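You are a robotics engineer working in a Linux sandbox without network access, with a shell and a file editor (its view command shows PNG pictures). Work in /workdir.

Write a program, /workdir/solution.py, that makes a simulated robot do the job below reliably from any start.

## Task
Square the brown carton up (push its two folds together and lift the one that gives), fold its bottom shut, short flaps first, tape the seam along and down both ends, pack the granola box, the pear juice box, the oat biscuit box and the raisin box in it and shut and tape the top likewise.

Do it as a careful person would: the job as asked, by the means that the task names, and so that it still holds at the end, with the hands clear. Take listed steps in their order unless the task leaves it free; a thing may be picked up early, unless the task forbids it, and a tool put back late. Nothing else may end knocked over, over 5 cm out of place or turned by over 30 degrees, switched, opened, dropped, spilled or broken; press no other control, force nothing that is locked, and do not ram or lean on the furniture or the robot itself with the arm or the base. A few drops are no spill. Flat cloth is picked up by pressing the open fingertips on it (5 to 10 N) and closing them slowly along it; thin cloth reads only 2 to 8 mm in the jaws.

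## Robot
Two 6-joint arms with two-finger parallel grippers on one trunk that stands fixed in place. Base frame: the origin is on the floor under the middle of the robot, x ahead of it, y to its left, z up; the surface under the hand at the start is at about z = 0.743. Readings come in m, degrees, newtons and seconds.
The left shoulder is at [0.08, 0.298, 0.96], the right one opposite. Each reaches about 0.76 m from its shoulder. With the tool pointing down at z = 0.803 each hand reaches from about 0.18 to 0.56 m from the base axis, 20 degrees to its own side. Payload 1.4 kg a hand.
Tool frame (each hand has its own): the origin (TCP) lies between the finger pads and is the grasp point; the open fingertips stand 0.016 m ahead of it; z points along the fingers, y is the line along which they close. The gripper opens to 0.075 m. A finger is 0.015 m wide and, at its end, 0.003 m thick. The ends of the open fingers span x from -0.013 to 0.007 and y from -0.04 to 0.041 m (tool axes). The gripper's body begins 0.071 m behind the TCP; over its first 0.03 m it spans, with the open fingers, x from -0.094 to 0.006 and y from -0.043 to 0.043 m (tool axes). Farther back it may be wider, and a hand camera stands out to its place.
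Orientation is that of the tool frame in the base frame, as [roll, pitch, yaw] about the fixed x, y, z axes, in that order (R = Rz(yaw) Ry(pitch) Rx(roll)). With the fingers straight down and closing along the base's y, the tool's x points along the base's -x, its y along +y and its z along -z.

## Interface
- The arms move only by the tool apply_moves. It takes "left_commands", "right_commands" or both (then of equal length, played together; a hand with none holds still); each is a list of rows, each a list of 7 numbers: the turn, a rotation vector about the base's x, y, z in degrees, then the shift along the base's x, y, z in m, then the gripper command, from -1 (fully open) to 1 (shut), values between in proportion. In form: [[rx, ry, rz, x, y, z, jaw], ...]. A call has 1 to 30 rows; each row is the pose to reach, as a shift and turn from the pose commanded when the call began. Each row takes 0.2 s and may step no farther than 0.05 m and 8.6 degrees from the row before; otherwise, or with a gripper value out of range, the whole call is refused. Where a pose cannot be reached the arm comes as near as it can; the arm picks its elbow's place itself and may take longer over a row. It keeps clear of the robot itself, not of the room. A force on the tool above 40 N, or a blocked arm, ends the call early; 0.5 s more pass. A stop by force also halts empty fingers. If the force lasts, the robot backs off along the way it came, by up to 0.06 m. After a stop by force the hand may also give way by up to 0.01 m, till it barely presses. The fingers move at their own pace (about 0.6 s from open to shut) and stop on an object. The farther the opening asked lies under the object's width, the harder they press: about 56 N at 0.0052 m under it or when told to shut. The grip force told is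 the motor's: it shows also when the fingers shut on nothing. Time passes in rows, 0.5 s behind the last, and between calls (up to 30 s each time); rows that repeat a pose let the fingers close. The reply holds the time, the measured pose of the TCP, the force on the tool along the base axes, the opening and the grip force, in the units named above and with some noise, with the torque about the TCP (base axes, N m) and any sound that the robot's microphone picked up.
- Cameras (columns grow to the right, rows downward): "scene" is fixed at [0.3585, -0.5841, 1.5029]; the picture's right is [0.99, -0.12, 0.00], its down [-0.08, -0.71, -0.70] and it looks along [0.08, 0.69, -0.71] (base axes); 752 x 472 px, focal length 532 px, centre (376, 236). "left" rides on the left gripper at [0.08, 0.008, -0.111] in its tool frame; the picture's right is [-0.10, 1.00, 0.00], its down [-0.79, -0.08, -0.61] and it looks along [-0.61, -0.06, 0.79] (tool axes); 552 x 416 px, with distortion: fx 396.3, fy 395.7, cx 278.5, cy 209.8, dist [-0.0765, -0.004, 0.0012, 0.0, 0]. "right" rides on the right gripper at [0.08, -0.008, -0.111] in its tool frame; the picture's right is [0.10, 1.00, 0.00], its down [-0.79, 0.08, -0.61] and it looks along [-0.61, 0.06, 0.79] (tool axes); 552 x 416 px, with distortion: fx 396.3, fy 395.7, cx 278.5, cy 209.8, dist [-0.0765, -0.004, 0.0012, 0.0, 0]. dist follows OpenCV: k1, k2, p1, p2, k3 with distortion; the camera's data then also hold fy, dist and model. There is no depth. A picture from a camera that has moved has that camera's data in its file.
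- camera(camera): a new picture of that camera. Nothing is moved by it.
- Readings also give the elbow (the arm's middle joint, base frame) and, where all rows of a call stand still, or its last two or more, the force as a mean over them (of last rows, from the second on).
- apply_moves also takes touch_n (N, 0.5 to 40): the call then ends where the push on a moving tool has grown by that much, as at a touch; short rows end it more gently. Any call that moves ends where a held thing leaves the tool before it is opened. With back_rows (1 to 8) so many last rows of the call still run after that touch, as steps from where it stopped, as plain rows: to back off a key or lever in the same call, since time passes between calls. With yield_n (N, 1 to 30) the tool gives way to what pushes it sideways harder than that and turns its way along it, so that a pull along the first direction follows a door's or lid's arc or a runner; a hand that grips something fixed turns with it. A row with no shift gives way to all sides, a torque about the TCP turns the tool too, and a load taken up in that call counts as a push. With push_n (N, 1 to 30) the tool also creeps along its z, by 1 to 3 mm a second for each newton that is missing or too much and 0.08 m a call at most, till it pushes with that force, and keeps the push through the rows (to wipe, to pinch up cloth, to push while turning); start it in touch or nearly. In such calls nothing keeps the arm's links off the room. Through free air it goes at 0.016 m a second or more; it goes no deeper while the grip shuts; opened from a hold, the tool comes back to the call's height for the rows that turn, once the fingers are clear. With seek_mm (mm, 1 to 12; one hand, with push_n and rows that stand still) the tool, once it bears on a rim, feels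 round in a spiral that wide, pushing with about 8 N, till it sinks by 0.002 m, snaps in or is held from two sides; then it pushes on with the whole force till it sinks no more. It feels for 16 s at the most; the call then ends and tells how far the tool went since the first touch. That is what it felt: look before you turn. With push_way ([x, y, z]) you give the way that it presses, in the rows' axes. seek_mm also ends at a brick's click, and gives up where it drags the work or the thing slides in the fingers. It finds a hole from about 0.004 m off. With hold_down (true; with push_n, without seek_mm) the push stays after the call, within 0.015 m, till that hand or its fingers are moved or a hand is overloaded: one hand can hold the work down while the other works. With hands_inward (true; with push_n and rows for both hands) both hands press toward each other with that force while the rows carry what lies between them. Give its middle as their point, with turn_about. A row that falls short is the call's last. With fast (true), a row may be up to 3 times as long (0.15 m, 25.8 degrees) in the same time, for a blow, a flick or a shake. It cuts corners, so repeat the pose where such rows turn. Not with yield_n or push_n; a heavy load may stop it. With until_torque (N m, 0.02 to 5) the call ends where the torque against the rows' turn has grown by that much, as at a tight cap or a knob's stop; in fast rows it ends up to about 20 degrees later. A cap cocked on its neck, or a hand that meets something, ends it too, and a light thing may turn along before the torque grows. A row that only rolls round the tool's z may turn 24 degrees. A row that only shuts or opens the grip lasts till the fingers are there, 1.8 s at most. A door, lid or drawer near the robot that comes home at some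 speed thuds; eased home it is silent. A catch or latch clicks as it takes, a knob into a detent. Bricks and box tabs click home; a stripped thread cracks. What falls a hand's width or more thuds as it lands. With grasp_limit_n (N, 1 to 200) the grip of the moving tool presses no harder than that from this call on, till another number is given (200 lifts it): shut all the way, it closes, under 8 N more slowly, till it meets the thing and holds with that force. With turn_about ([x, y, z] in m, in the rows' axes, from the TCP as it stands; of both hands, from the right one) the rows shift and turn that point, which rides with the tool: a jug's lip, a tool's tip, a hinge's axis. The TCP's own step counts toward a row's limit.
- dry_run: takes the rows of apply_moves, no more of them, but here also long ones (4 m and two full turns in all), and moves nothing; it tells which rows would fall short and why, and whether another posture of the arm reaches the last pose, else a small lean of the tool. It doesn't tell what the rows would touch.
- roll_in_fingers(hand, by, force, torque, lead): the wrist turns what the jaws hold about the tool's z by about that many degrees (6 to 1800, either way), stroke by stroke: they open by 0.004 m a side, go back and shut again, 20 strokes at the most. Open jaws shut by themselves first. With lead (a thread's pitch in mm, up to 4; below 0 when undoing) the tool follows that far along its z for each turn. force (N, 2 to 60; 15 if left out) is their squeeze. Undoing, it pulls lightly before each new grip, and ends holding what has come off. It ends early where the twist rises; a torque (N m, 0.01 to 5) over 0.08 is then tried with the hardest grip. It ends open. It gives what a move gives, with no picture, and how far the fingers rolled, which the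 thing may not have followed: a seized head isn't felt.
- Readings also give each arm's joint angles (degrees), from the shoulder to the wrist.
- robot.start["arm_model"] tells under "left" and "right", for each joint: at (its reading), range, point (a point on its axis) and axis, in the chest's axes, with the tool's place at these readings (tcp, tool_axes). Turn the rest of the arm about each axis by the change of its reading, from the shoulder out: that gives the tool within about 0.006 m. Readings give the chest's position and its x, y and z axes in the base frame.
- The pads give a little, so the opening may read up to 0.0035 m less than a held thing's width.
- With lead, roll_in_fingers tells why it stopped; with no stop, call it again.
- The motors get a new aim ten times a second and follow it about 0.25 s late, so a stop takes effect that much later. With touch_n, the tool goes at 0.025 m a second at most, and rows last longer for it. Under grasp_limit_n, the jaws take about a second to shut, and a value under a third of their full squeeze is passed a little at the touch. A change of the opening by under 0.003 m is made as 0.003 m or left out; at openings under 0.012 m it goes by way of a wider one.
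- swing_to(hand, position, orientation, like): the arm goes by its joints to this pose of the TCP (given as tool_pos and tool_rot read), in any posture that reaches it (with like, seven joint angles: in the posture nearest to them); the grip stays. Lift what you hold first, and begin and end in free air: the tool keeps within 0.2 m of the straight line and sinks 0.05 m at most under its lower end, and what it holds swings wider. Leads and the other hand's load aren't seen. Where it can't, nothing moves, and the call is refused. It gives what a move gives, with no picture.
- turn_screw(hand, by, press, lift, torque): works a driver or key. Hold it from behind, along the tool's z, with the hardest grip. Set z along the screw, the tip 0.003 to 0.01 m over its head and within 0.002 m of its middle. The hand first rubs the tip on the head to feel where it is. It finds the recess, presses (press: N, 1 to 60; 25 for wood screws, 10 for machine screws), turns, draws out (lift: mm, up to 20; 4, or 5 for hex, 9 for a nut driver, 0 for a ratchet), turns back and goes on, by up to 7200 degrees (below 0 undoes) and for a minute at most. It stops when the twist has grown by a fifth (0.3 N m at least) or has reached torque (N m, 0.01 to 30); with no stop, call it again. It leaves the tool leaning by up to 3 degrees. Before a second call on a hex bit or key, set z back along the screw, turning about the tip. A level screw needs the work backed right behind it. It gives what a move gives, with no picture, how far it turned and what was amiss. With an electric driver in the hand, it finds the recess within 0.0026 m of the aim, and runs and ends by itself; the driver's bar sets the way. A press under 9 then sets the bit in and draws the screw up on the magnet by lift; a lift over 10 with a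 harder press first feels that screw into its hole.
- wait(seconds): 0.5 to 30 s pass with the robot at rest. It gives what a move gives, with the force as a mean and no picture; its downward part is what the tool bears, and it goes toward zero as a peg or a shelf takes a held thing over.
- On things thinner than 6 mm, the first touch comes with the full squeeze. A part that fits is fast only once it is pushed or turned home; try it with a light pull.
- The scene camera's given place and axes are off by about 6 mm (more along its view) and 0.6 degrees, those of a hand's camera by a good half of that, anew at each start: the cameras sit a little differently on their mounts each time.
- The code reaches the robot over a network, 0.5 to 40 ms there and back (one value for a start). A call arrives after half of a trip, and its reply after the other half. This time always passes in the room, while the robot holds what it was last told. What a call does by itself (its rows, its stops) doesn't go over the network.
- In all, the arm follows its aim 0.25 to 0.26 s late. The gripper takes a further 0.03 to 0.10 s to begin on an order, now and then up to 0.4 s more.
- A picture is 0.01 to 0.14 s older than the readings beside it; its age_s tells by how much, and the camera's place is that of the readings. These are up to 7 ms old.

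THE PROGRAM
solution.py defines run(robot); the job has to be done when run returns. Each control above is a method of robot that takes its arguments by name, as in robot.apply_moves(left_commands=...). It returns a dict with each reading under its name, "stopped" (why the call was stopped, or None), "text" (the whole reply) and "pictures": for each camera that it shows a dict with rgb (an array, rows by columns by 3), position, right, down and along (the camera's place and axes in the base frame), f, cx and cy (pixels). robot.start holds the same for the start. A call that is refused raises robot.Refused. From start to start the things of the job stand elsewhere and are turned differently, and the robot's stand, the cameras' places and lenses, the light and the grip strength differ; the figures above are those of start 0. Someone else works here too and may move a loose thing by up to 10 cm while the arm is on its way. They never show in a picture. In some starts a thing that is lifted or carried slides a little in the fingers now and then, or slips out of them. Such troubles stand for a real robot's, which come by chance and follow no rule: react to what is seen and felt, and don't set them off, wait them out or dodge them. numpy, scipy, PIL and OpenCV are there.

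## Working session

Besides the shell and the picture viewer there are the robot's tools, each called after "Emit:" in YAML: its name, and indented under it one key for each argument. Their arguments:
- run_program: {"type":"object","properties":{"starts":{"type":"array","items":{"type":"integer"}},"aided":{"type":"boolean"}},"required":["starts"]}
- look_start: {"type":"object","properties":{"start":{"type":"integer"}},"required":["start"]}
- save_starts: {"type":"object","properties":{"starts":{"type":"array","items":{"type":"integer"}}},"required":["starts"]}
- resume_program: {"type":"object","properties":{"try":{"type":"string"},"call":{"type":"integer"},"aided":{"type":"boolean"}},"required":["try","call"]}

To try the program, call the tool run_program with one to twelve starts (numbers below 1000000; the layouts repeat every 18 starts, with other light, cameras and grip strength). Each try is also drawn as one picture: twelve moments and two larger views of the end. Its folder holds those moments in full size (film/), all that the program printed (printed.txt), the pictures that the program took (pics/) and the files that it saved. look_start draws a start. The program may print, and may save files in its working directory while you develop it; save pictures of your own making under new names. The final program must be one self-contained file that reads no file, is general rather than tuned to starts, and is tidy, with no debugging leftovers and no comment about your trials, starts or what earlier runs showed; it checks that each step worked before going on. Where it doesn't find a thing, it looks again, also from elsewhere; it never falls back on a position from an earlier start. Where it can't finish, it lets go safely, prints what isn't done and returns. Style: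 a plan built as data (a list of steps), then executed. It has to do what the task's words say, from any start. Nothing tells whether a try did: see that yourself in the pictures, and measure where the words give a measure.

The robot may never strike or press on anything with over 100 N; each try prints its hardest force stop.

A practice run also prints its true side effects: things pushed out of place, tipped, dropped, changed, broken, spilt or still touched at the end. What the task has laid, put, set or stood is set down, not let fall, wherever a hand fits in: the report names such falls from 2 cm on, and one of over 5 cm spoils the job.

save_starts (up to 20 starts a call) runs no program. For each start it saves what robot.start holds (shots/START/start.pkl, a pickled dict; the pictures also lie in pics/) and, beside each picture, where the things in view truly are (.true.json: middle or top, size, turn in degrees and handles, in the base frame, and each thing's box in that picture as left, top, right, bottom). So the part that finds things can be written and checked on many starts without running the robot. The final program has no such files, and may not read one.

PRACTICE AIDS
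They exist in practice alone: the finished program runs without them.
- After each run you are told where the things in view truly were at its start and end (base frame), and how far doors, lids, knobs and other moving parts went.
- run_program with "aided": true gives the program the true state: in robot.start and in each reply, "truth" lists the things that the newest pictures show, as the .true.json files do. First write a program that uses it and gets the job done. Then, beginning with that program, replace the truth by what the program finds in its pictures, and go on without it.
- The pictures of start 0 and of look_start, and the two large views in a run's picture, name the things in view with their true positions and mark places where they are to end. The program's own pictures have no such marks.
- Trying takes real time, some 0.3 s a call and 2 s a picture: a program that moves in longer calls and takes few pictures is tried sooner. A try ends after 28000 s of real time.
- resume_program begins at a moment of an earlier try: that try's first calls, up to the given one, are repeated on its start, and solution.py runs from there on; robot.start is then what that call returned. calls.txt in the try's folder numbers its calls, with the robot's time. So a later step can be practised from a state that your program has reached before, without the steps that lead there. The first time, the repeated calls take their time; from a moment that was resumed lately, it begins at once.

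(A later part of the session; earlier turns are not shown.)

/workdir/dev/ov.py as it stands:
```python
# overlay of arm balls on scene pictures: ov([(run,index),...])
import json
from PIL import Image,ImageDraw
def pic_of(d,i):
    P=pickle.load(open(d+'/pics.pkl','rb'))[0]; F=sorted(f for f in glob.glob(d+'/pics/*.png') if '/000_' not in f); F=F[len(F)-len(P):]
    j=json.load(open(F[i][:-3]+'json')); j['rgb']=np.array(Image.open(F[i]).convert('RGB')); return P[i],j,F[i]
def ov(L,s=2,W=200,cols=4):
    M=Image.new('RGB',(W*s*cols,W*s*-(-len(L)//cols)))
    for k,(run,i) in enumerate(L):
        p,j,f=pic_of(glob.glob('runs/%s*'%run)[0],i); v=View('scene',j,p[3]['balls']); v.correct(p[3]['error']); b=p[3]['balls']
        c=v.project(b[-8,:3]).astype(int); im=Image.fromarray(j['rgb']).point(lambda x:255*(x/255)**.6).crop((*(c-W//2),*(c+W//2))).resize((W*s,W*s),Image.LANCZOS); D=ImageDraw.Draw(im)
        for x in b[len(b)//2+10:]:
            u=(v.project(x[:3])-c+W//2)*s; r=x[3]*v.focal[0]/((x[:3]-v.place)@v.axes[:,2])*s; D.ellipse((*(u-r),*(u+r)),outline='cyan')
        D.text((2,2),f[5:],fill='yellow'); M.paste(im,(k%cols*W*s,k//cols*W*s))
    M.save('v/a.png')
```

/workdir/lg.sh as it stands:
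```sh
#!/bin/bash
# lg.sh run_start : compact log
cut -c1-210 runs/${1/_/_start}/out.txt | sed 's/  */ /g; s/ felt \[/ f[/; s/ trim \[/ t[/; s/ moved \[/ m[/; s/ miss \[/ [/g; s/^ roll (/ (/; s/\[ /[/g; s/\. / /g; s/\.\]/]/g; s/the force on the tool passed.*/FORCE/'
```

```bash
cd /workdir && cat src/j_handle.py src/l_boxes.py
```

```text
# ---------------------------------------------------------------- picking things up and putting them down

@dataclass
class Grasp:
    """The tool's pose in the frame of the thing that it holds."""
    p: np.ndarray
    R: np.ndarray

    def __getitem__(self, index):
        return Grasp(self.p[index], self.R[index])

    def on(self, place, yaw):
        return Aim(place + turned(Rz(yaw), self.p), Rz(yaw) @ self.R, point=ZERO)

    def in_tool(self, point):
        return (point - self.p) @ self.R


def jaws_for(name):
    """How wide the jaws read on a thing, how far they open for it and how hard they may press."""
    if name == GUN:
        return HANDLE_SIZE[1], 0.06, 200
    return SIZE[name][1] - 0.003, FULL_OPENING, 12


def load_of(name, grasp):
    """A held thing's weight, its centre of mass and the balls that cover it, in the tool frame."""
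    if name == GUN:
        balls = [(ROLL, 0.06, 0.015), (ROLLER + vec(-0.016, 0.01, 0), 0.034, 0.04),
                 (HANDLE - 0.04 * EX, 0.025, 0.02), (HANDLE + 0.01 * EX, 0.025, 0.02)]
        weight, middle = 3.5, vec(0.02, 0, ROLL[2])
    else:
        length, width, height = SIZE[name]
        balls = [(vec(x * (length - height), y * (width - height), height) / 2, height / 2 + 0.002, 0.025)
                 for x in (-1, 0, 1) for y in (-1, 1)]
        weight, middle = 0.8, height / 2 * UP
    return weight, grasp.in_tool(middle), [(*grasp.in_tool(centre), radius, leeway) for centre, radius, leeway in balls]


def lifted(aim):
    return aim.shifted(0.055 * UP - 0.01 * aim.R[..., 2])


def ease_of(bench, hand, thing, grasp):
    """The room to spare for taking a thing with a grasp, or for putting it down."""
    aim, obstacles = grasp.on(thing.place, thing.yaw), bench.obstacles(thing.name)
    return bench.robot.comfort(hand, [(aim, obstacles), (lifted(aim), obstacles)], jaws_for(thing.name)[1])


def hover_over(bench, hand, aim):
    """A pose near a grasp from which the hand's camera looks down on what is to be grasped."""
    rise, back, lean = combinations((0.07, 0.1, 0.13, 0.17, 0.21), np.arange(12) * 0.03, range(-30, 51, 10))
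    aims = Aim(aim.p + rise[:, None] * UP + back[:, None] * unit(aim.R[:, 0] * LEVEL), aim.R @ Ry(lean), point=ZERO)
    sight = unit(aim.p - aims.p - aims.R @ CAMERA)
    poor = norm(sight - aims.R @ vec(-0.5, 0, 0.866)) + np.maximum(sight[:, 2] + 0.75, 0)
    spare = bench.robot.comfort(hand, [(aims, bench.obstacles())], FULL_OPENING)
    merit = np.minimum(spare, ENOUGH) + 10 * np.minimum(spare, 0.008)
    return aims[np.argmax(merit - 0.03 * poor - 0.05 * np.abs(rise - 0.1) - 0.02 * back)]


def look_at(bench, hand, name, aim=None):
    """Find a thing from close by; where it is not in sight, search for it."""
    place = bench.things[name].place
    aim = aim or Aim(place + 0.03 * UP, slant(heading(place - ARM_BASE[hand]), 60))
    poses = {OTHER[hand]: bench.resting(OTHER[hand]), hand: hover_over(bench, hand, aim)}
    bench.robot.travel(bench.obstacles(), jaws_for(name)[1], **poses)
    if not bench.spot(name, [bench.view(hand), bench.view('scene')]):
        if not bench.search(name):
            raise Failed(f'the {name} is not found')
        bench.robot.travel(bench.obstacles(), jaws_for(name)[1], **poses)


def still_there(bench, thing):
    """Make sure that a thing which a hand is about to touch was last seen where the plan has it."""
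    seen = bench.things[thing.name]
    if norm(seen.place - thing.place) > 0.024 or abs(seen.yaw - thing.yaw) > 10:
        raise Failed(f'the {thing.name} has been moved')
    return seen


def sits_in_jaws(bench, hand, name):
    return abs(bench.robot.opening(hand) - jaws_for(name)[0]) < 0.005


def let_go(bench, name, opening=None):
    hand, _ = bench.held.pop(name)
    bench.robot.arms[hand].carry()
    bench.robot.grip(**{hand: opening or jaws_for(name)[1]})


def pick_up(bench, hand, name, grasp):
    """Look at a thing closely, take it with a grasp and lift it off the table."""
    robot, thing = bench.robot, bench.things[name]
    _, opening, squeeze = jaws_for(name)
    look_at(bench, hand, name, grasp.on(thing.place, thing.yaw))
    thing = still_there(bench, thing)
    aim = grasp.on(thing.place, thing.yaw)
    robot.travel(bench.obstacles(name), **{hand: lifted(aim)})
    robot.settle(hand)
    bench.spot(name, [bench.view(hand), bench.view('scene')])
    still_there(bench, thing)
    robot.move(step=0.005, touch=20, **{hand: aim})
    robot.grip(squeeze, **{hand: 0.0})
    if not sits_in_jaws(bench, hand, name):
        robot.grip(**{hand: opening})
        raise Failed(f'the {name} does not sit in the jaws')
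    robot.arms[hand].carry(*load_of(name, grasp))
    bench.held[name] = hand, grasp
    robot.move(step=0.02, **{hand: lifted(aim)})


def lower(robot, hand, down):
    """Lower a held thing toward an aim until something bears it."""
    above = robot.aim(hand)
    for share in np.linspace(0, 1, above.rows_to(down, 0.013, 90) + 1)[1:]:
        robot.move(step=0.007, **{hand: above.toward(down, share)})
        if (robot.place(hand) - robot.aim(hand).p)[2] > 0.012:
            return


def put_down(bench, hand, grasp, goal):
    """Set the held thing down as `goal` and let it go."""
    robot, aim = bench.robot, grasp.on(goal.place, goal.yaw)
    robot.travel(bench.obstacles(goal.name), pace=0.7, **{hand: lifted(aim)})
    robot.settle(hand)
    robot.move(step=0.008, rest=2, **{hand: aim.shifted(-0.002 * UP)})
    bench.things[goal.name] = goal
    let_go(bench, goal.name)
    robot.move(**{hand: lifted(aim)})


# ---------------------------------------------------------------- moving the boxes on the table

BOX_LEAN, BOX_OFFSET = combinations((0, 10, 20, 25, 30, 35, 40, 45), (-0.015, 0, 0.015))


def box_grasps(name):
    """Grasps across a box's width, the fingers leaning toward its x."""
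    return Grasp(vec(BOX_OFFSET, 0, max(SIZE[name][2] - 0.008, 0.021)), Ry(180 - BOX_LEAN))


def both_ways(box):
    return [box, replace(box, yaw=box.yaw + 180)]


def ease_of_grasps(bench, box):
    return ease_of(bench, 'left', box, box_grasps(box.name))


def free_spots(bench, box, x, y, yaw):
    """How far a box would stay from all other things and from the table's edge at each of many poses."""
    along, across = combinations(np.linspace(-0.5, 0.5, 5), (-0.5, 0, 0.5))
    points = vec(x, y, bench.z + 0.01)[:, None] + turned(Rz(yaw)[..., None, :, :], vec(along, across, 0) * SIZE[box.name])
    others = bench.surroundings(box.name)[1:] + [bench.carton.footprint()]
    return np.minimum(distance_to(others, points), 3 * bench.from_edge(points)).min(axis=-1)


def drag_aim(bench, hand, thing, shift):
    """The merit of the best way for shut fingertips to slide a thing by a shift, and their aim; 0 where there is none."""
    dip, roll, swivel = combinations((30, 35, 40, 50, 60, 80, 100, 120), (-90, -70, 0, 70, 90), (-20, 0, 20))
    outward = unit((thing.place - ARM_BASE[hand]) * LEVEL)
    spots = SIZE[thing.name] * (UP + np.clip((dip[:, None] - 80) / 200, -0.1, 0.2) * outward @ Rz(thing.yaw))
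    aims = Aim(thing.at(ROLL + 0.027 * UP) - 0.02 * outward if thing.name == GUN else thing.at(spots),
               slant(heading(outward) + swivel, dip, roll), -UP)
    obstacles = bench.obstacles(thing.name)
    stages = [(aims.shifted(by), obstacles) for by in (0.04 * UP, -0.012 * unit(shift), shift / 2, shift)]
    spare = bench.robot.comfort(hand, stages, 0.0) - slips(aims)
    merit = (spare > 0.004) * (1 + np.minimum(spare, ENOUGH) - (np.abs(dip - 80) + np.abs(swivel)) / 10000)
    return merit.max(), aims[merit.argmax()]


def drags_for(bench, box):
    """Ways to slide a box with fingertips on its top, as (goal, hand, aim); first those that leave it easiest to grasp."""
    options = []
    for length, azimuth in zip(*combinations((0.04, 0.08, 0.12, 0.16, 0.2, 0.25), range(0, 360, 20))):
        shift = length * direction(azimuth)
        x, y, _ = (box.place + np.linspace(0, 1, 8)[:, None] * shift).T
        gaps = free_spots(bench, box, x, y, box.yaw)
        if gaps.min() < min(0.01, gaps[0] - 0.002) or gaps[-1] < 0.01:
            continue
        goal = replace(box, place=box.place + shift)
        ease = min(max(ease_of_grasps(bench, way).max() for way in both_ways(goal)), ENOUGH)
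        for hand in SIDE:
            merit, aim = drag_aim(bench, hand, box, shift)
            if merit:
                options.append((merit + ease - length / 100, goal, hand, aim))
    return [option[1:] for option in sorted(options, key=lambda option: -option[0])]


def drag(bench, goal, hand, aim, press=5):
    """Slide a thing to a goal with shut fingertips that press on its top at an aim.

    The strokes are short and begin behind that place, so that fingertips which slip neither tip it over nor drop off it.
    Fingers that lean into the stroke wedge themselves down, so they are pressed less.
    """
    robot, name, origin = bench.robot, goal.name, bench.things[goal.name]
    look_at(bench, hand, name)
    thing = still_there(bench, origin)
    robot.travel(bench.obstacles(), 0.0, **{hand: aim.shifted(thing.place - origin.place + 0.04 * UP)})
    robot.settle(hand)
    for _ in range(2 + int(norm(goal.place - origin.place) / 0.02)):
        stroke = (goal.place - thing.place) * min(1, 0.03 / norm(goal.place - thing.place))
        start = aim.shifted(thing.place - origin.place - 0.4 * stroke)
        robot.move(step=0.015, rest=0, **{hand: start.shifted(0.018 * UP)})
        force = press * np.interp(aim.R[:, 2] @ unit(stroke), (0, 0.5), (1, 0.4)) * (unit(stroke) / 3 - UP)
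        robot.move(step=0.004, rest=0, **{hand: [start.shifted(ZERO, -share * UP) for share in (0, 0.7, 1.4)]})
        robot.move(step=0.006, **{hand: [start.shifted(share * stroke - 0.002 * UP, force) for share in (0.25, 1)]})
        robot.move(step=0.015, **{hand: start.shifted(stroke + 0.035 * UP)})
        bench.things[name] = replace(thing, place=thing.place + stroke)
        bench.spot(name, [bench.view(hand), bench.view('scene')])
        astray, thing = norm(bench.things[name].place - thing.place - stroke / 2) > 0.03, bench.things[name]
        if astray or norm(goal.place - thing.place) < 0.009:
            break
    look_at(bench, hand, name)


def carry_for(bench, box, suits):
    """How the left hand can carry a box to a place that suits, as (the box, grasp, goal); None where it cannot."""
    ease = [ease_of_grasps(bench, way) for way in both_ways(box)]
    x, y, aside = combinations(np.arange(0.2, 0.72, 0.025), np.arange(-0.15, 0.7, 0.02), range(-60, 91, 30))
    reach = vec(x, y, 0) - ARM_BASE['left'] * LEVEL
    gaps = free_spots(bench, box, x, y, heading(reach) + aside)
    merit = (3 * np.minimum(gaps, 0.04) + np.minimum(y, 0.27) - np.maximum(np.abs(norm(reach) - 0.42), 0.08)
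             - np.abs(aside) / 2000 - 0.1 * norm(vec(x, y, bench.z) - box.place))
    for i in [i for i in np.argsort(-merit) if gaps[i] > 0.02][:400 if np.max(ease) > 0.004 else 0]:
        goal = Thing(box.name, vec(x[i], y[i], bench.z), heading(reach[i]) + aside[i])
        spare = np.minimum(ease, ease_of_grasps(bench, goal) - 0.005)
        if spare.max() > 0.004 and suits(goal):
            way, best = np.unravel_index(np.argmax(np.minimum(spare, ENOUGH) - np.abs(BOX_OFFSET) / 5 - BOX_LEAN / 30000), spare.shape)
            return both_ways(box)[way], box_grasps(box.name)[best], goal
    return None


def move_box(bench, name, suits):
    """Bring a box to where suits(box) holds, if possible within easy reach of the left hand; tells whether it is there."""
    for _ in range(4):
        box = bench.things[name]
        if carry := carry_for(bench, box, suits):
            bench.things[name], grasp, goal = carry
            pick_up(bench, 'left', name, grasp)
            put_down(bench, 'left', grasp, goal)
            return True
        drags = drags_for(bench, box)
        within_grasp = max(ease_of_grasps(bench, way).max() for way in both_ways(box)) > 0.004
        chosen = next(itertools.chain((way for way in drags[:6] if suits(way[0]) or carry_for(bench, way[0], suits)),
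                                      (way for way in drags[6:] if suits(way[0])), () if within_grasp else drags), None)
        if chosen is None:
            return False
        drag(bench, *chosen)
        if suits(bench.things[name]):
            return True
    return False
```

```bash
cd /workdir && ./lg.sh 119_212 | grep -n "mark pack3" ; ./lg.sh 119_212 | sed -n '/mark pack2/,/mark pack4/p' | cut -c1-220; ls runs/119_start212 runs/119_start212/pics | head -30; cat pv.py; cat mk.py
```

```text
100:== mark pack3 698.9 cpu 44
== mark pack2 655.6 cpu 42
 > choose_station (0.41 -0.03 -39) -> (0.41 -0.03 -39) spare 0.011 
 > pick_up raisin box (0.52 0.28 92) off -0.015 dip 80
 spot True rais 2,2,0 | z -9
 spot True rais 2,1,0 | z -9
 see#100 t=699 [0.407 -0.028] yaw -39 skew 0 n4 f0 l2 r4 sup 0.62/158 | err [1 -1 -2] 0 wall 89.8 bb=90 fb=90 lb=90
 packed: gran [38 -54 -25] yaw -0 tilt 0 | rais [33 47 -31] yaw -1 tilt 0 |
== mark pack3 698.9 cpu 44
 > choose_station (0.41 -0.03 -39) -> (0.41 -0.03 -39) spare 0.012 
 > drag oat biscuit box (0.61 0.21 82) -> (0.55 0.31 82) left z [0.49 -0.08 -0.87] nx -0.00
 spot True oat 3,0,0 | z -9
 spot True oat 0,-0,0 | z -9
 spot True oat 0,0,0 | z -9
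 spot True oat 1,-1,1 | z -9
 spot True oat 1,2,1 | z -9
 spot True oat 2,-0,0 | z -9
 > pick_up oat biscuit box (0.55 0.30 83) off 0.015 dip 55
 spot True oat 1,1,1 | z -9
 spot False oat 1,1,1 | z -9
 !! 757.0 apply_moves ['heard: thud', 'stopped in row 13 (left hand): the held thing left the tool; the commanded pose is now the measured one']
pack a box: the arms have stopped: stopped in row 13 (left hand): the held thing left the tool; the commanded pose is now the measured one
== mark fail1 758.4 cpu 46
 spot False oat -77,205,84 | z -9
 see#137 t=795 [0.409 -0.028] yaw -39 skew 1 n3 f2 l2 r3 sup 0.65/164 | err [2 -1 -2] -0 wall 89.8 bb=90 fb=90 lb=90
== mark rec1 794.6 cpu 51
 packed: gran [37 -54 -25] yaw -0 tilt 0 | rais [32 46 -31] yaw -1 tilt 0 | oat [88 237 -24] yaw -51 tilt 90 |
== mark pack4 794.6 cpu 51
runs/119_start212:
calls.txt
film
film.png
log.pkl
out.txt
pics
pics.pkl
printed.txt
solution.py

runs/119_start212/pics:
000_left.json
000_left.png
000_right.json
000_right.png
000_scene.json
000_scene.png
002_left.json
002_left.png
003_right.json
003_right.png
004_scene.json
004_scene.png
006_left.json
006_left.png
007_right.json
007_right.png
009_left.json
009_left.png
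import sys,glob
from PIL import Image,ImageDraw
# pv.py run_start cols scale i j k-l ... : pictures by their #number in out.txt
d=glob.glob('runs/%s'%sys.argv[1].replace('_','_start'))[0]; F=sorted(glob.glob(d+'/pics/*png'),key=lambda f:int(f.split('/')[-1].split('_')[0]))
import pickle; F=F[len(F)-len(pickle.load(open(d+'/pics.pkl','rb'))[0]):]
I=[i for a in sys.argv[4:] for i in range(int(a.split('-')[0]),int(a.split('-')[-1])+1)]; c=int(sys.argv[2]); s=float(sys.argv[3]); w,h=int(552*s),int(416*s)
M=Image.new('RGB',(w*c,h*-(-len(I)//c)))
for k,i in enumerate(I):
    im=Image.open(F[i-1]).convert('RGB')
    if im.width>552: im=im.crop((63,0,689,472))
    im=im.resize((w,h),Image.LANCZOS).point(lambda x:255*(x/255)**.8); ImageDraw.Draw(im).text((2,2),'#%d %s'%(i,F[i-1].split('/')[-1]),fill='cyan'); M.paste(im,(k%c*w,k//c*h))
M.save('v/a.png')
import sys,pickle,glob,json,zlib,os,numpy as np
# [UNTIL=mark] mk.py exp START | mk.py exp runNo[_startN] markName  -> solution.py (experiment) + offline reach check; prints the call to resume from
s=''.join(open(f).read() for f in sorted(glob.glob('src/[a-y]_*.py')))+open('dev/harness.py').read()+''.join(open('dev/%s.py'%e).read() for e in sys.argv[1].split(','))
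L=None
if len(sys.argv)>3:
    d=glob.glob('runs/%s*'%sys.argv[2])[0]; n=int(d.split('start')[1])
    L=[x for x in pickle.load(open(d+'/log.pkl','rb')) if x[0]==sys.argv[3]][-1]
    c=[l.split() for l in open(d+'/calls.txt') if l[0].isdigit()]
    print(d,[x[0] for x in c if abs(float(x[1])-L[1])<0.11 and x[3]!='camera'])
    s+='\nSTATE=%r\n'%((os.environ.get('AS',L[0]),zlib.compress(L[2])),)
else: n=int(sys.argv[2])
if os.environ.get('UNTIL'): s+='\nUNTIL=%r\n'%os.environ['UNTIL']
open('solution.py','w').write(s)
if os.environ.get('NOFAKE'): sys.exit()
import solution as S
exec(open('dev/fake.py').read())
S.run(Fake(n,L))
```

```bash
cd /workdir; cat dev/spots.py; cat dev/st.py
```

```text
exec(open('dev/st.py').read()); exec(open('dev/ov.py').read())
CAMAX=np.array([[-0.10, -0.79, -0.61], [1.0, -0.08, -0.06], [0.0, -0.61, 0.79]])
def q_of(h,j):
    st=_ST; R0=Rotation.from_euler('xyz',st[h+'_tool_rot'],degrees=True).as_matrix(); ax=lambda j:np.array([j[k] for k in ('right','down','along')],float).T; j0=st['pictures'][h]
    A=CAMAX*(vec(1, SIDE[h], 1)[:, None] * vec(SIDE[h], 1, 1)); U,_,W=np.linalg.svd(ax(j)@A.T); R=U@W
    return inverse(h,vec(*j['position'])-R@vec(.08,.008*SIDE[h],-.111),R)[0]
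_ST=pickle.load(open('shots/0/start.pkl','rb'))
def raw_view(d,i):
    p,j,f=pic_of(d,i); m=p[3]; v=View(p[0],j,m['balls'],(m['read'] if 'read' in m else q_of(p[0],j)) if p[0] in SIDE else None,m['op']); v.rgb=j['rgb']; v.truth=p[2]; v.meta=m; v.t=p[1]; v.j=j; return v
def view_of(d,i,eyes=None):
    v=raw_view(d,i); m=v.meta
    if eyes: v.tones-=eyes.white[v.camera]; eyes.adjust(v)
    else: v.tones-=m['white']; v.correct(m['error'])
    return v
def true_thing(T,name,z):
    x=T[{GUN:'red tape gun'}.get(name,name)]; return Thing(name,vec(*x['centre'][:2],z),x['yaw'])
def draw(v,sets,scale=1):
    im=Image.fromarray(v.rgb).point(lambda x:255*(x/255)**.8); im=im.resize((im.width*scale,im.height*scale)); D=ImageDraw.Draw(im)
    for P,c in sets:
        for q in v.project(P): D.polygon([tuple((u+.5)*scale) for u in q],outline=c)
    return im
import pickle,glob,solution as S
from solution import *
exec(open('dev/fake.py').read())
def state(run,name):
    d=glob.glob('runs/%s*'%run)[0]; n=int(d.split('start')[1]); L=[x for x in pickle.load(open(d+'/log.pkl','rb')) if x[0]==name][-1]
    f=Fake(n,L); B=Bench(f); St,T=pickle.loads(L[2]); old=thaw(St)
    for h in SIDE: vars(B.robot.arms[h]).update(vars(old.robot.arms[h]))
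    vars(old.eyes).setdefault('faults',B.eyes.faults); del old.robot; vars(B).update(vars(old)); f.prepare(B); return B,T
exec(open('dev/draw.py').read())
VAR=sorted([n for n in pickle.load(open('dev/maps.pkl','rb')) if n!=24],key=lambda n:(n%18,n))
def fresh(n):
    f=Fake(n); B=Bench(Spy(f)); B.robot.api.bot=B.robot; f.prepare(B); B.survey(); return B
```

```bash
cd /workdir && python3 pv.py 119_212 4 0.62 113-137 && cat dev/harness.py | cut -c1-260
```

```text
# ---- experiment harness
import os as _os, pickle as _pk, io as _io, contextlib as _cl, traceback as _tb, time as _time, zlib as _zl
np.set_printoptions(precision=3, suppress=True, linewidth=170)
def freeze(x):
    if isinstance(x,dict): return {k:freeze(v) for k,v in x.items() if k not in ('api','pictures') and not callable(v)}
    if isinstance(x,(list,tuple)): return type(x)(freeze(v) for v in x)
    if type(x).__name__ in ('Bench','Robot','Arm','Aim','Eyes','Thing','Carton','Block','View','Fit','Grasp'): return {'__c':type(x).__name__,**freeze({k:v for k,v in vars(x).items() if k not in ('tones','free')})}
    return x
def thaw(x):
    if isinstance(x,(list,tuple)): return type(x)(thaw(v) for v in x)
    if not isinstance(x,dict): return x
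    d={k:thaw(v) for k,v in x.items() if k!='__c'}
    if '__c' not in x: return d
    o=object.__new__(globals()[x['__c']]); vars(o).update(d); return o
class Spy:
    """logs calls, keeps truth"""
    def __init__(s,api):
        s.api=api; s.Refused=api.Refused; s.start=api.start; s.T={}; s.fresh={}; s.now={}; s.log=[]; s.bot=None; s.verbose=False; s.pics=[]; s.looks=[]; s.fake=type(api).__name__=='Fake'
        if 'left_tool_pos' not in s.start: s.start=api.wait(seconds=0.5)
        s.note(s.start); s.t=s.start['time_s']
    def note(s,r):
        s.fresh={x['name']:x for x in r.get('truth') or []}; s.T.update(s.fresh)
    def camera(s,**k):
        r=s.api.camera(**k); s.note(r); s.now.update(s.fresh); s.pics.append([k['camera'],s.t,dict(s.fresh)]); return r
    def __getattr__(s,n):
        def f(**k):
            r=getattr(s.api,n)(**k); s.t=r.get('time_s',s.t); s.now={}
            ex=[l for l in r['text'].split('\n') if not l.startswith(('left_','right_','chest','time_s','left joints','right joints','stops so far'))]
            if ex and 'heard: rip' not in ex[0]: print('   !! %.1f'%s.t,n,ex)
            if n=='apply_moves' and s.verbose and not s.fake:
                for h in SIDE:
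                    if h+'_commands' in k:
                        a=s.bot.arms[h]; s.bot.reply=r; p=s.bot.place(h)
                        print('  t=%.1f'%s.t,h[0],p,'err',((p-a.aim.p)*1000).round(),'F',np.round(r[h+'_wrist_force']),'op',r[h+'_opening'])
            return r
        return f
def mark(B,name):
    a=B.robot.api; a.log.append((name,a.t,_pk.dumps((freeze(B),a.T)))); print('== mark',name,a.t,'cpu %.0f'%(_time.process_time()-_T0))
def truth_of(T,c):
    """true centre (xy), yaw, skew near the believed carton c"""
    g=lambda n:T.get('brown carton'+n); P=lambda n:vec(*g(n)['centre']); o={}
    for a,b in (('',' back wall'),(' left wall',' right wall')):
        if g(a) and g(b): o['p']=(P(a)+P(b))/2
    for n in (' left wall',' right wall'):
        if g(n) and 'now' in g(n): o['wall']=g(n)['now']
    if g(' back wall') and 'wall' not in o: o['wall']=180-g(' back wall')['now']
    for n in (' front top flap',' back top flap',' front bottom flap',' back bottom flap'):
        if g(n) and 'axis' in g(n): o['yaw']=c.yaw+wrap(heading(vec(*g(n)['axis']))-90-c.yaw,180)
    if 'p' not in o and 'yaw' in o:
        for n in (' left wall',' right wall'):
            if g(n): d=direction(o['yaw']+90); o['p']=P(n)-d*np.sign((P(n)-c.centre)@d)*0.12
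    return o
def flaps_of(T): return ' '.join('%s=%g'%(''.join(w[0] for w in n.split()[2:4]),round(t['now'])) for n,t in sorted(T.items()) if 'now' in t and abs(t['now'])>1.5 and 'flap' in n)
def report(B,fit=None):
    a=B.robot.api; c=B.carton; o=truth_of(a.now,c)
    print('   %s#%d t=%.0f'%('see' if fit else 'peek',len(a.pics),a.t),*((c.place[:2],'yaw %.0f skew %.0f'%(c.yaw,c.skew),' '.join('%s%.0f'%(k[0],v) for k,v in c.flaps.items()),'sup %.2f/%d'%(fit.support,fit.evidence)) if fit else ()),
          '| err',((c.centre-o['p'])*1000).round() if 'p' in o else '?','%.0f'%(c.yaw-o['yaw']) if 'yaw' in o else '?','wall',o.get('wall'),flaps_of(a.now))
def peek(B,*cams):
    if B.robot.api.fake: return
    for c in cams or ('scene',): B.view(c)
    report(B)
_view=Bench.view
def _v(B,camera):
    v=_view(B,camera); a=B.robot.api; a.pics[-1].append(dict(op=B.robot.opening(camera) if camera in SIDE else 0,balls=v.balls,white=B.eyes.white[camera].copy(),error=v.error_from(B.eyes.faults[camera]),faults=B.eyes.faults[camera],read=v.read,carton=freeze(B.
Bench.view=_v
_glance=Bench.glance
def _g(B,*a,**k):
    api=B.robot.api
    if api.fake: return [],Fit(0,np.zeros((3,6)),1,100)
    api.looks.append((len(api.pics),freeze((B.carton,a,k)))); fit=None
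    try: views,fit=_glance(B,*a,**k)
    finally: report(B,fit)
    return views,fit
Bench.glance=_g
def errs_of(B,only=None):
    T=B.robot.api.T; o=[]
    for n,t in B.things.items():
        if only and n!=only: continue
        x=T.get({GUN:'red tape gun'}.get(n,n))
        if x: o.append('%s %.0f,%.0f,%.0f'%(n[:4],*(t.place-vec(*x['centre']))[:2]*1000,wrap(t.yaw-x['yaw'],180 if 'box' in n else 360)))
    return ' | '.join(o)+''.join(' | z %.0f'%((B.z-x['foot_top_z'][0])*1000) for n,x in T.items() if 'pear' in n)
def run(api):
    global _T0; _T0=_time.process_time()
    spy=Spy(api); B=Bench(spy); f=_io.StringIO(); done=None
    if 'STATE' in globals():
        done,blob=STATE; S,T=_pk.loads(_zl.decompress(blob)); spy.T={**T,**spy.T}; old=thaw(S)
        for h in SIDE: vars(B.robot.arms[h]).update(vars(old.robot.arms[h]))
        vars(old).setdefault('last_seen',old.carton); del old.robot; vars(old).pop('stations',0); vars(B).update(vars(old))
    spy.bot=B.robot; globals()['_B']=B
    if spy.fake: api.prepare(B)
    with _cl.redirect_stdout(f):
        try: main(B,done)
        except Exception: print(''.join([l[:170]+'\n' for l in _tb.format_exc().splitlines() if l.strip(' ~^')][-7:]))
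        mark(B,'end')
    if spy.fake: print(f.getvalue()[-int(_os.environ.get('V',1500)):] if 'V' in _os.environ or 'Error' in f.getvalue() or 'Failed' in f.getvalue() else 'kinematics ok, cpu %.0f'%(_time.process_time()-_T0)); return
    open('out.txt','w').write(f.getvalue()); _pk.dump(spy.log,open('log.pkl','wb')); _pk.dump((spy.pics,spy.looks),open('pics.pkl','wb'))
NAMES='survey square gun stand shorts longs tape flip pack1 pack2 pack3 pack4 shorts2 longs2 tape2 home clear'.split()
def main(B,done):
    for n,step in list(zip(NAMES,PLAN))[NAMES.index(done)+1 if done in NAMES else 0:]:
        if not carry_out(B,*step): print('GAVE UP (Failed) at',n); break
        mark(B,n)
        if n=='survey': print(errs_of(B),*[a.offsets.round(1) for a in B.robot.arms.values()]); report(B)
        if n==globals().get('UNTIL'): break

def roller_report(r,m,miss):
    B=r.bench; a=B.robot.api
    if a.fake: return
    if m[2]%90==0: B.view('left'); B.view('scene')
    R=B.carton.R; o=truth_of(a.now,B.carton); mm=lambda v:(v@R*1000).round().astype(int); g=a.now.get('red tape gun'); p,Rr=forward('right',B.robot.posture('right'))
    print('   roll',m,'miss',mm(miss),'felt',mm(r.felt),'trim',mm(r.trim),'moved',mm(o['p']-B.carton.centre) if 'p' in o else '','%.0f'%(o.get('yaw',np.nan)-B.carton.yaw),
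          'gun',mm(vec(*g['centre'])-p-Rr@TAPING.in_tool(vec(0,0,.029))) if g else '',' '.join(x for x in flaps_of(a.now).split() if x[-3:]!='=90'),B.robot.heard[getattr(r,'n',0):].replace('heard:','')); r.n=len(B.robot.heard)
def felt(r,h):
    a=r.arms[h]; q=inverse(h,*r.reading(h))[0]; lag=inverse(h,a.command.p,a.command.R)[0]-q
    J=np.array([lean_for(h,q,e,a.aim.point) for e in np.eye(3)]).T
    return np.linalg.lstsq(J/friction(q)[:,None],lag/friction(q),rcond=None)[0]
def tips(B,*x):
    c=B.carton; o=truth_of(B.robot.api.now,c); p0=o.get('p',c.centre); r=B.robot
    if not r.api.fake: print('      ',np.round(x,1),' | '.join('%s at %s miss %s F %s'%(h[0],(((r.place(h)-p0)@c.R-UP*HEIGHT/2)*1000).round(),((r.place(h)-r.aim(h).p)@c.R*1000).round(),(felt(r,h)@c.R).round(1)) for h in SIDE))

def folds_report(what):
    B=_B; r=B.robot; c=B.carton
    if r.api.fake: return
    B.view('scene'); B.view('left'); T=r.api.now; R=Rz(c.yaw); f=T.get('brown carton'); o=truth_of(T,c)
    print('    ',what,'#%d'%len(r.api.pics),' | '.join('%s %s F %s'%(h[0],((r.place(h)-c.place)@R*1000).round(),(felt(r,h)@R).round()) for h in SIDE),'span %.0f'%(1000*norm(r.place('left')-r.place('right'))),
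          'true',((o['p']-c.place)@R*1000).round() if 'p' in o else '?','%.0f'%(o.get('yaw',np.nan)-c.yaw),o.get('wall'))
def packed_report(B):
    T=B.robot.api.now
    print('     packed:',*['%s %s yaw %.0f tilt %s |'%(n[:4],((vec(*T[n]['centre'])-B.carton.centre)@B.carton.R*1000).round(),wrap(T[n]['yaw']-B.carton.yaw-90,180),T[n].get('tilt')) for n in B.packed if n in T])

def traced(name,say,after=False):
    f=globals()[name]
    def g(*a,**k):
        if not after: print('  >',name,say(*a))
        r=f(*a,**k)
        if after: print('  >',name,say(r,*a))
        return r
    globals()[name]=g
_at=lambda t:'(%.2f %.2f %.0f)'%(*t.place[:2],t.yaw)
_gr=lambda g:'off %.3f dip %.0f'%(g.p[0],np.degrees(np.arcsin(-g.R[2,2])))
traced('choose_station',lambda r,B,u,f,s,*_:'%s -> %s spare %.3f %s'%(_at(B.carton),_at(r[0]),f(B.imagined(),r[0]),s or ''),True)
traced('plan_shift',lambda r,B,g:'%s -> %s'%(_at(B.carton),_at(r[1][-1])),True)
traced('drag',lambda B,b,h,a,*r:'%s %s -> %s %s z %s nx %.2f'%(b.name,_at(B.things[b.name]),_at(b),h,a.R[:,2].round(2),a.R[2,0]))
traced('pick_up',lambda B,h,n,g:'%s %s %s'%(n,_at(B.things[n]),_gr(g)))
traced('pinch_flap',lambda B,h,b,p:'%s at %s z %s x %s'%(h,((p.p-B.carton.centre)@B.carton.R*1000).round(),(p.R[:,2]@B.carton.R).round(2),(p.R[:,0]@B.carton.R).round(2)))
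traced('put_down',lambda B,h,g,t:_at(t))
_recover=recover
def recover(B):
    a=B.robot.api; k=sum(n.startswith('fail') for n,*_ in a.log)+1
    mark(B,'fail%d'%k); _recover(B); mark(B,'rec%d'%k)

_spot=Bench.spot
def _s(B,name,views):
    r=_spot(B,name,views); print('   spot',r,errs_of(B,name)); return r
Bench.spot=_s
_reaches=Roller.reaches
def _r(r,m):
    aim,f=r.at(*m),r.felt; ok=_reaches(r,m); B=r.bench
    if not B.robot.api.fake:
        mm=lambda v:(v@B.carton.R*1000).round().astype(int)
        print('   roll',m,ok,'miss',mm(B.robot.place('right')-aim.p-f),'felt',mm(r.felt),'trim',mm(r.trim),'FL',np.round(B.robot.reply['left_wrist_force']),B.robot.heard[getattr(r,'n',0):].replace('heard:','')); r.n=len(B.robot.heard)
    return ok
Roller.reaches=_r
_sight=Roller.sight
def _si(r):
    p=r.point; _sight(r); print('      sight',((r.bench.robot.aim('right').R@(r.point-p))@r.bench.carton.R*1000).round())
Roller.sight=_si
traced('tape_contrast',lambda r,*a:' '.join('%d'%round(100*x) for x in r),True)
_pack=pack_a_box
def _p(B):
    _pack(B)
    if not B.robot.api.fake: packed_report(B)
PLAN=[(w,_p if f is _pack else f) for w,f in PLAN]
```

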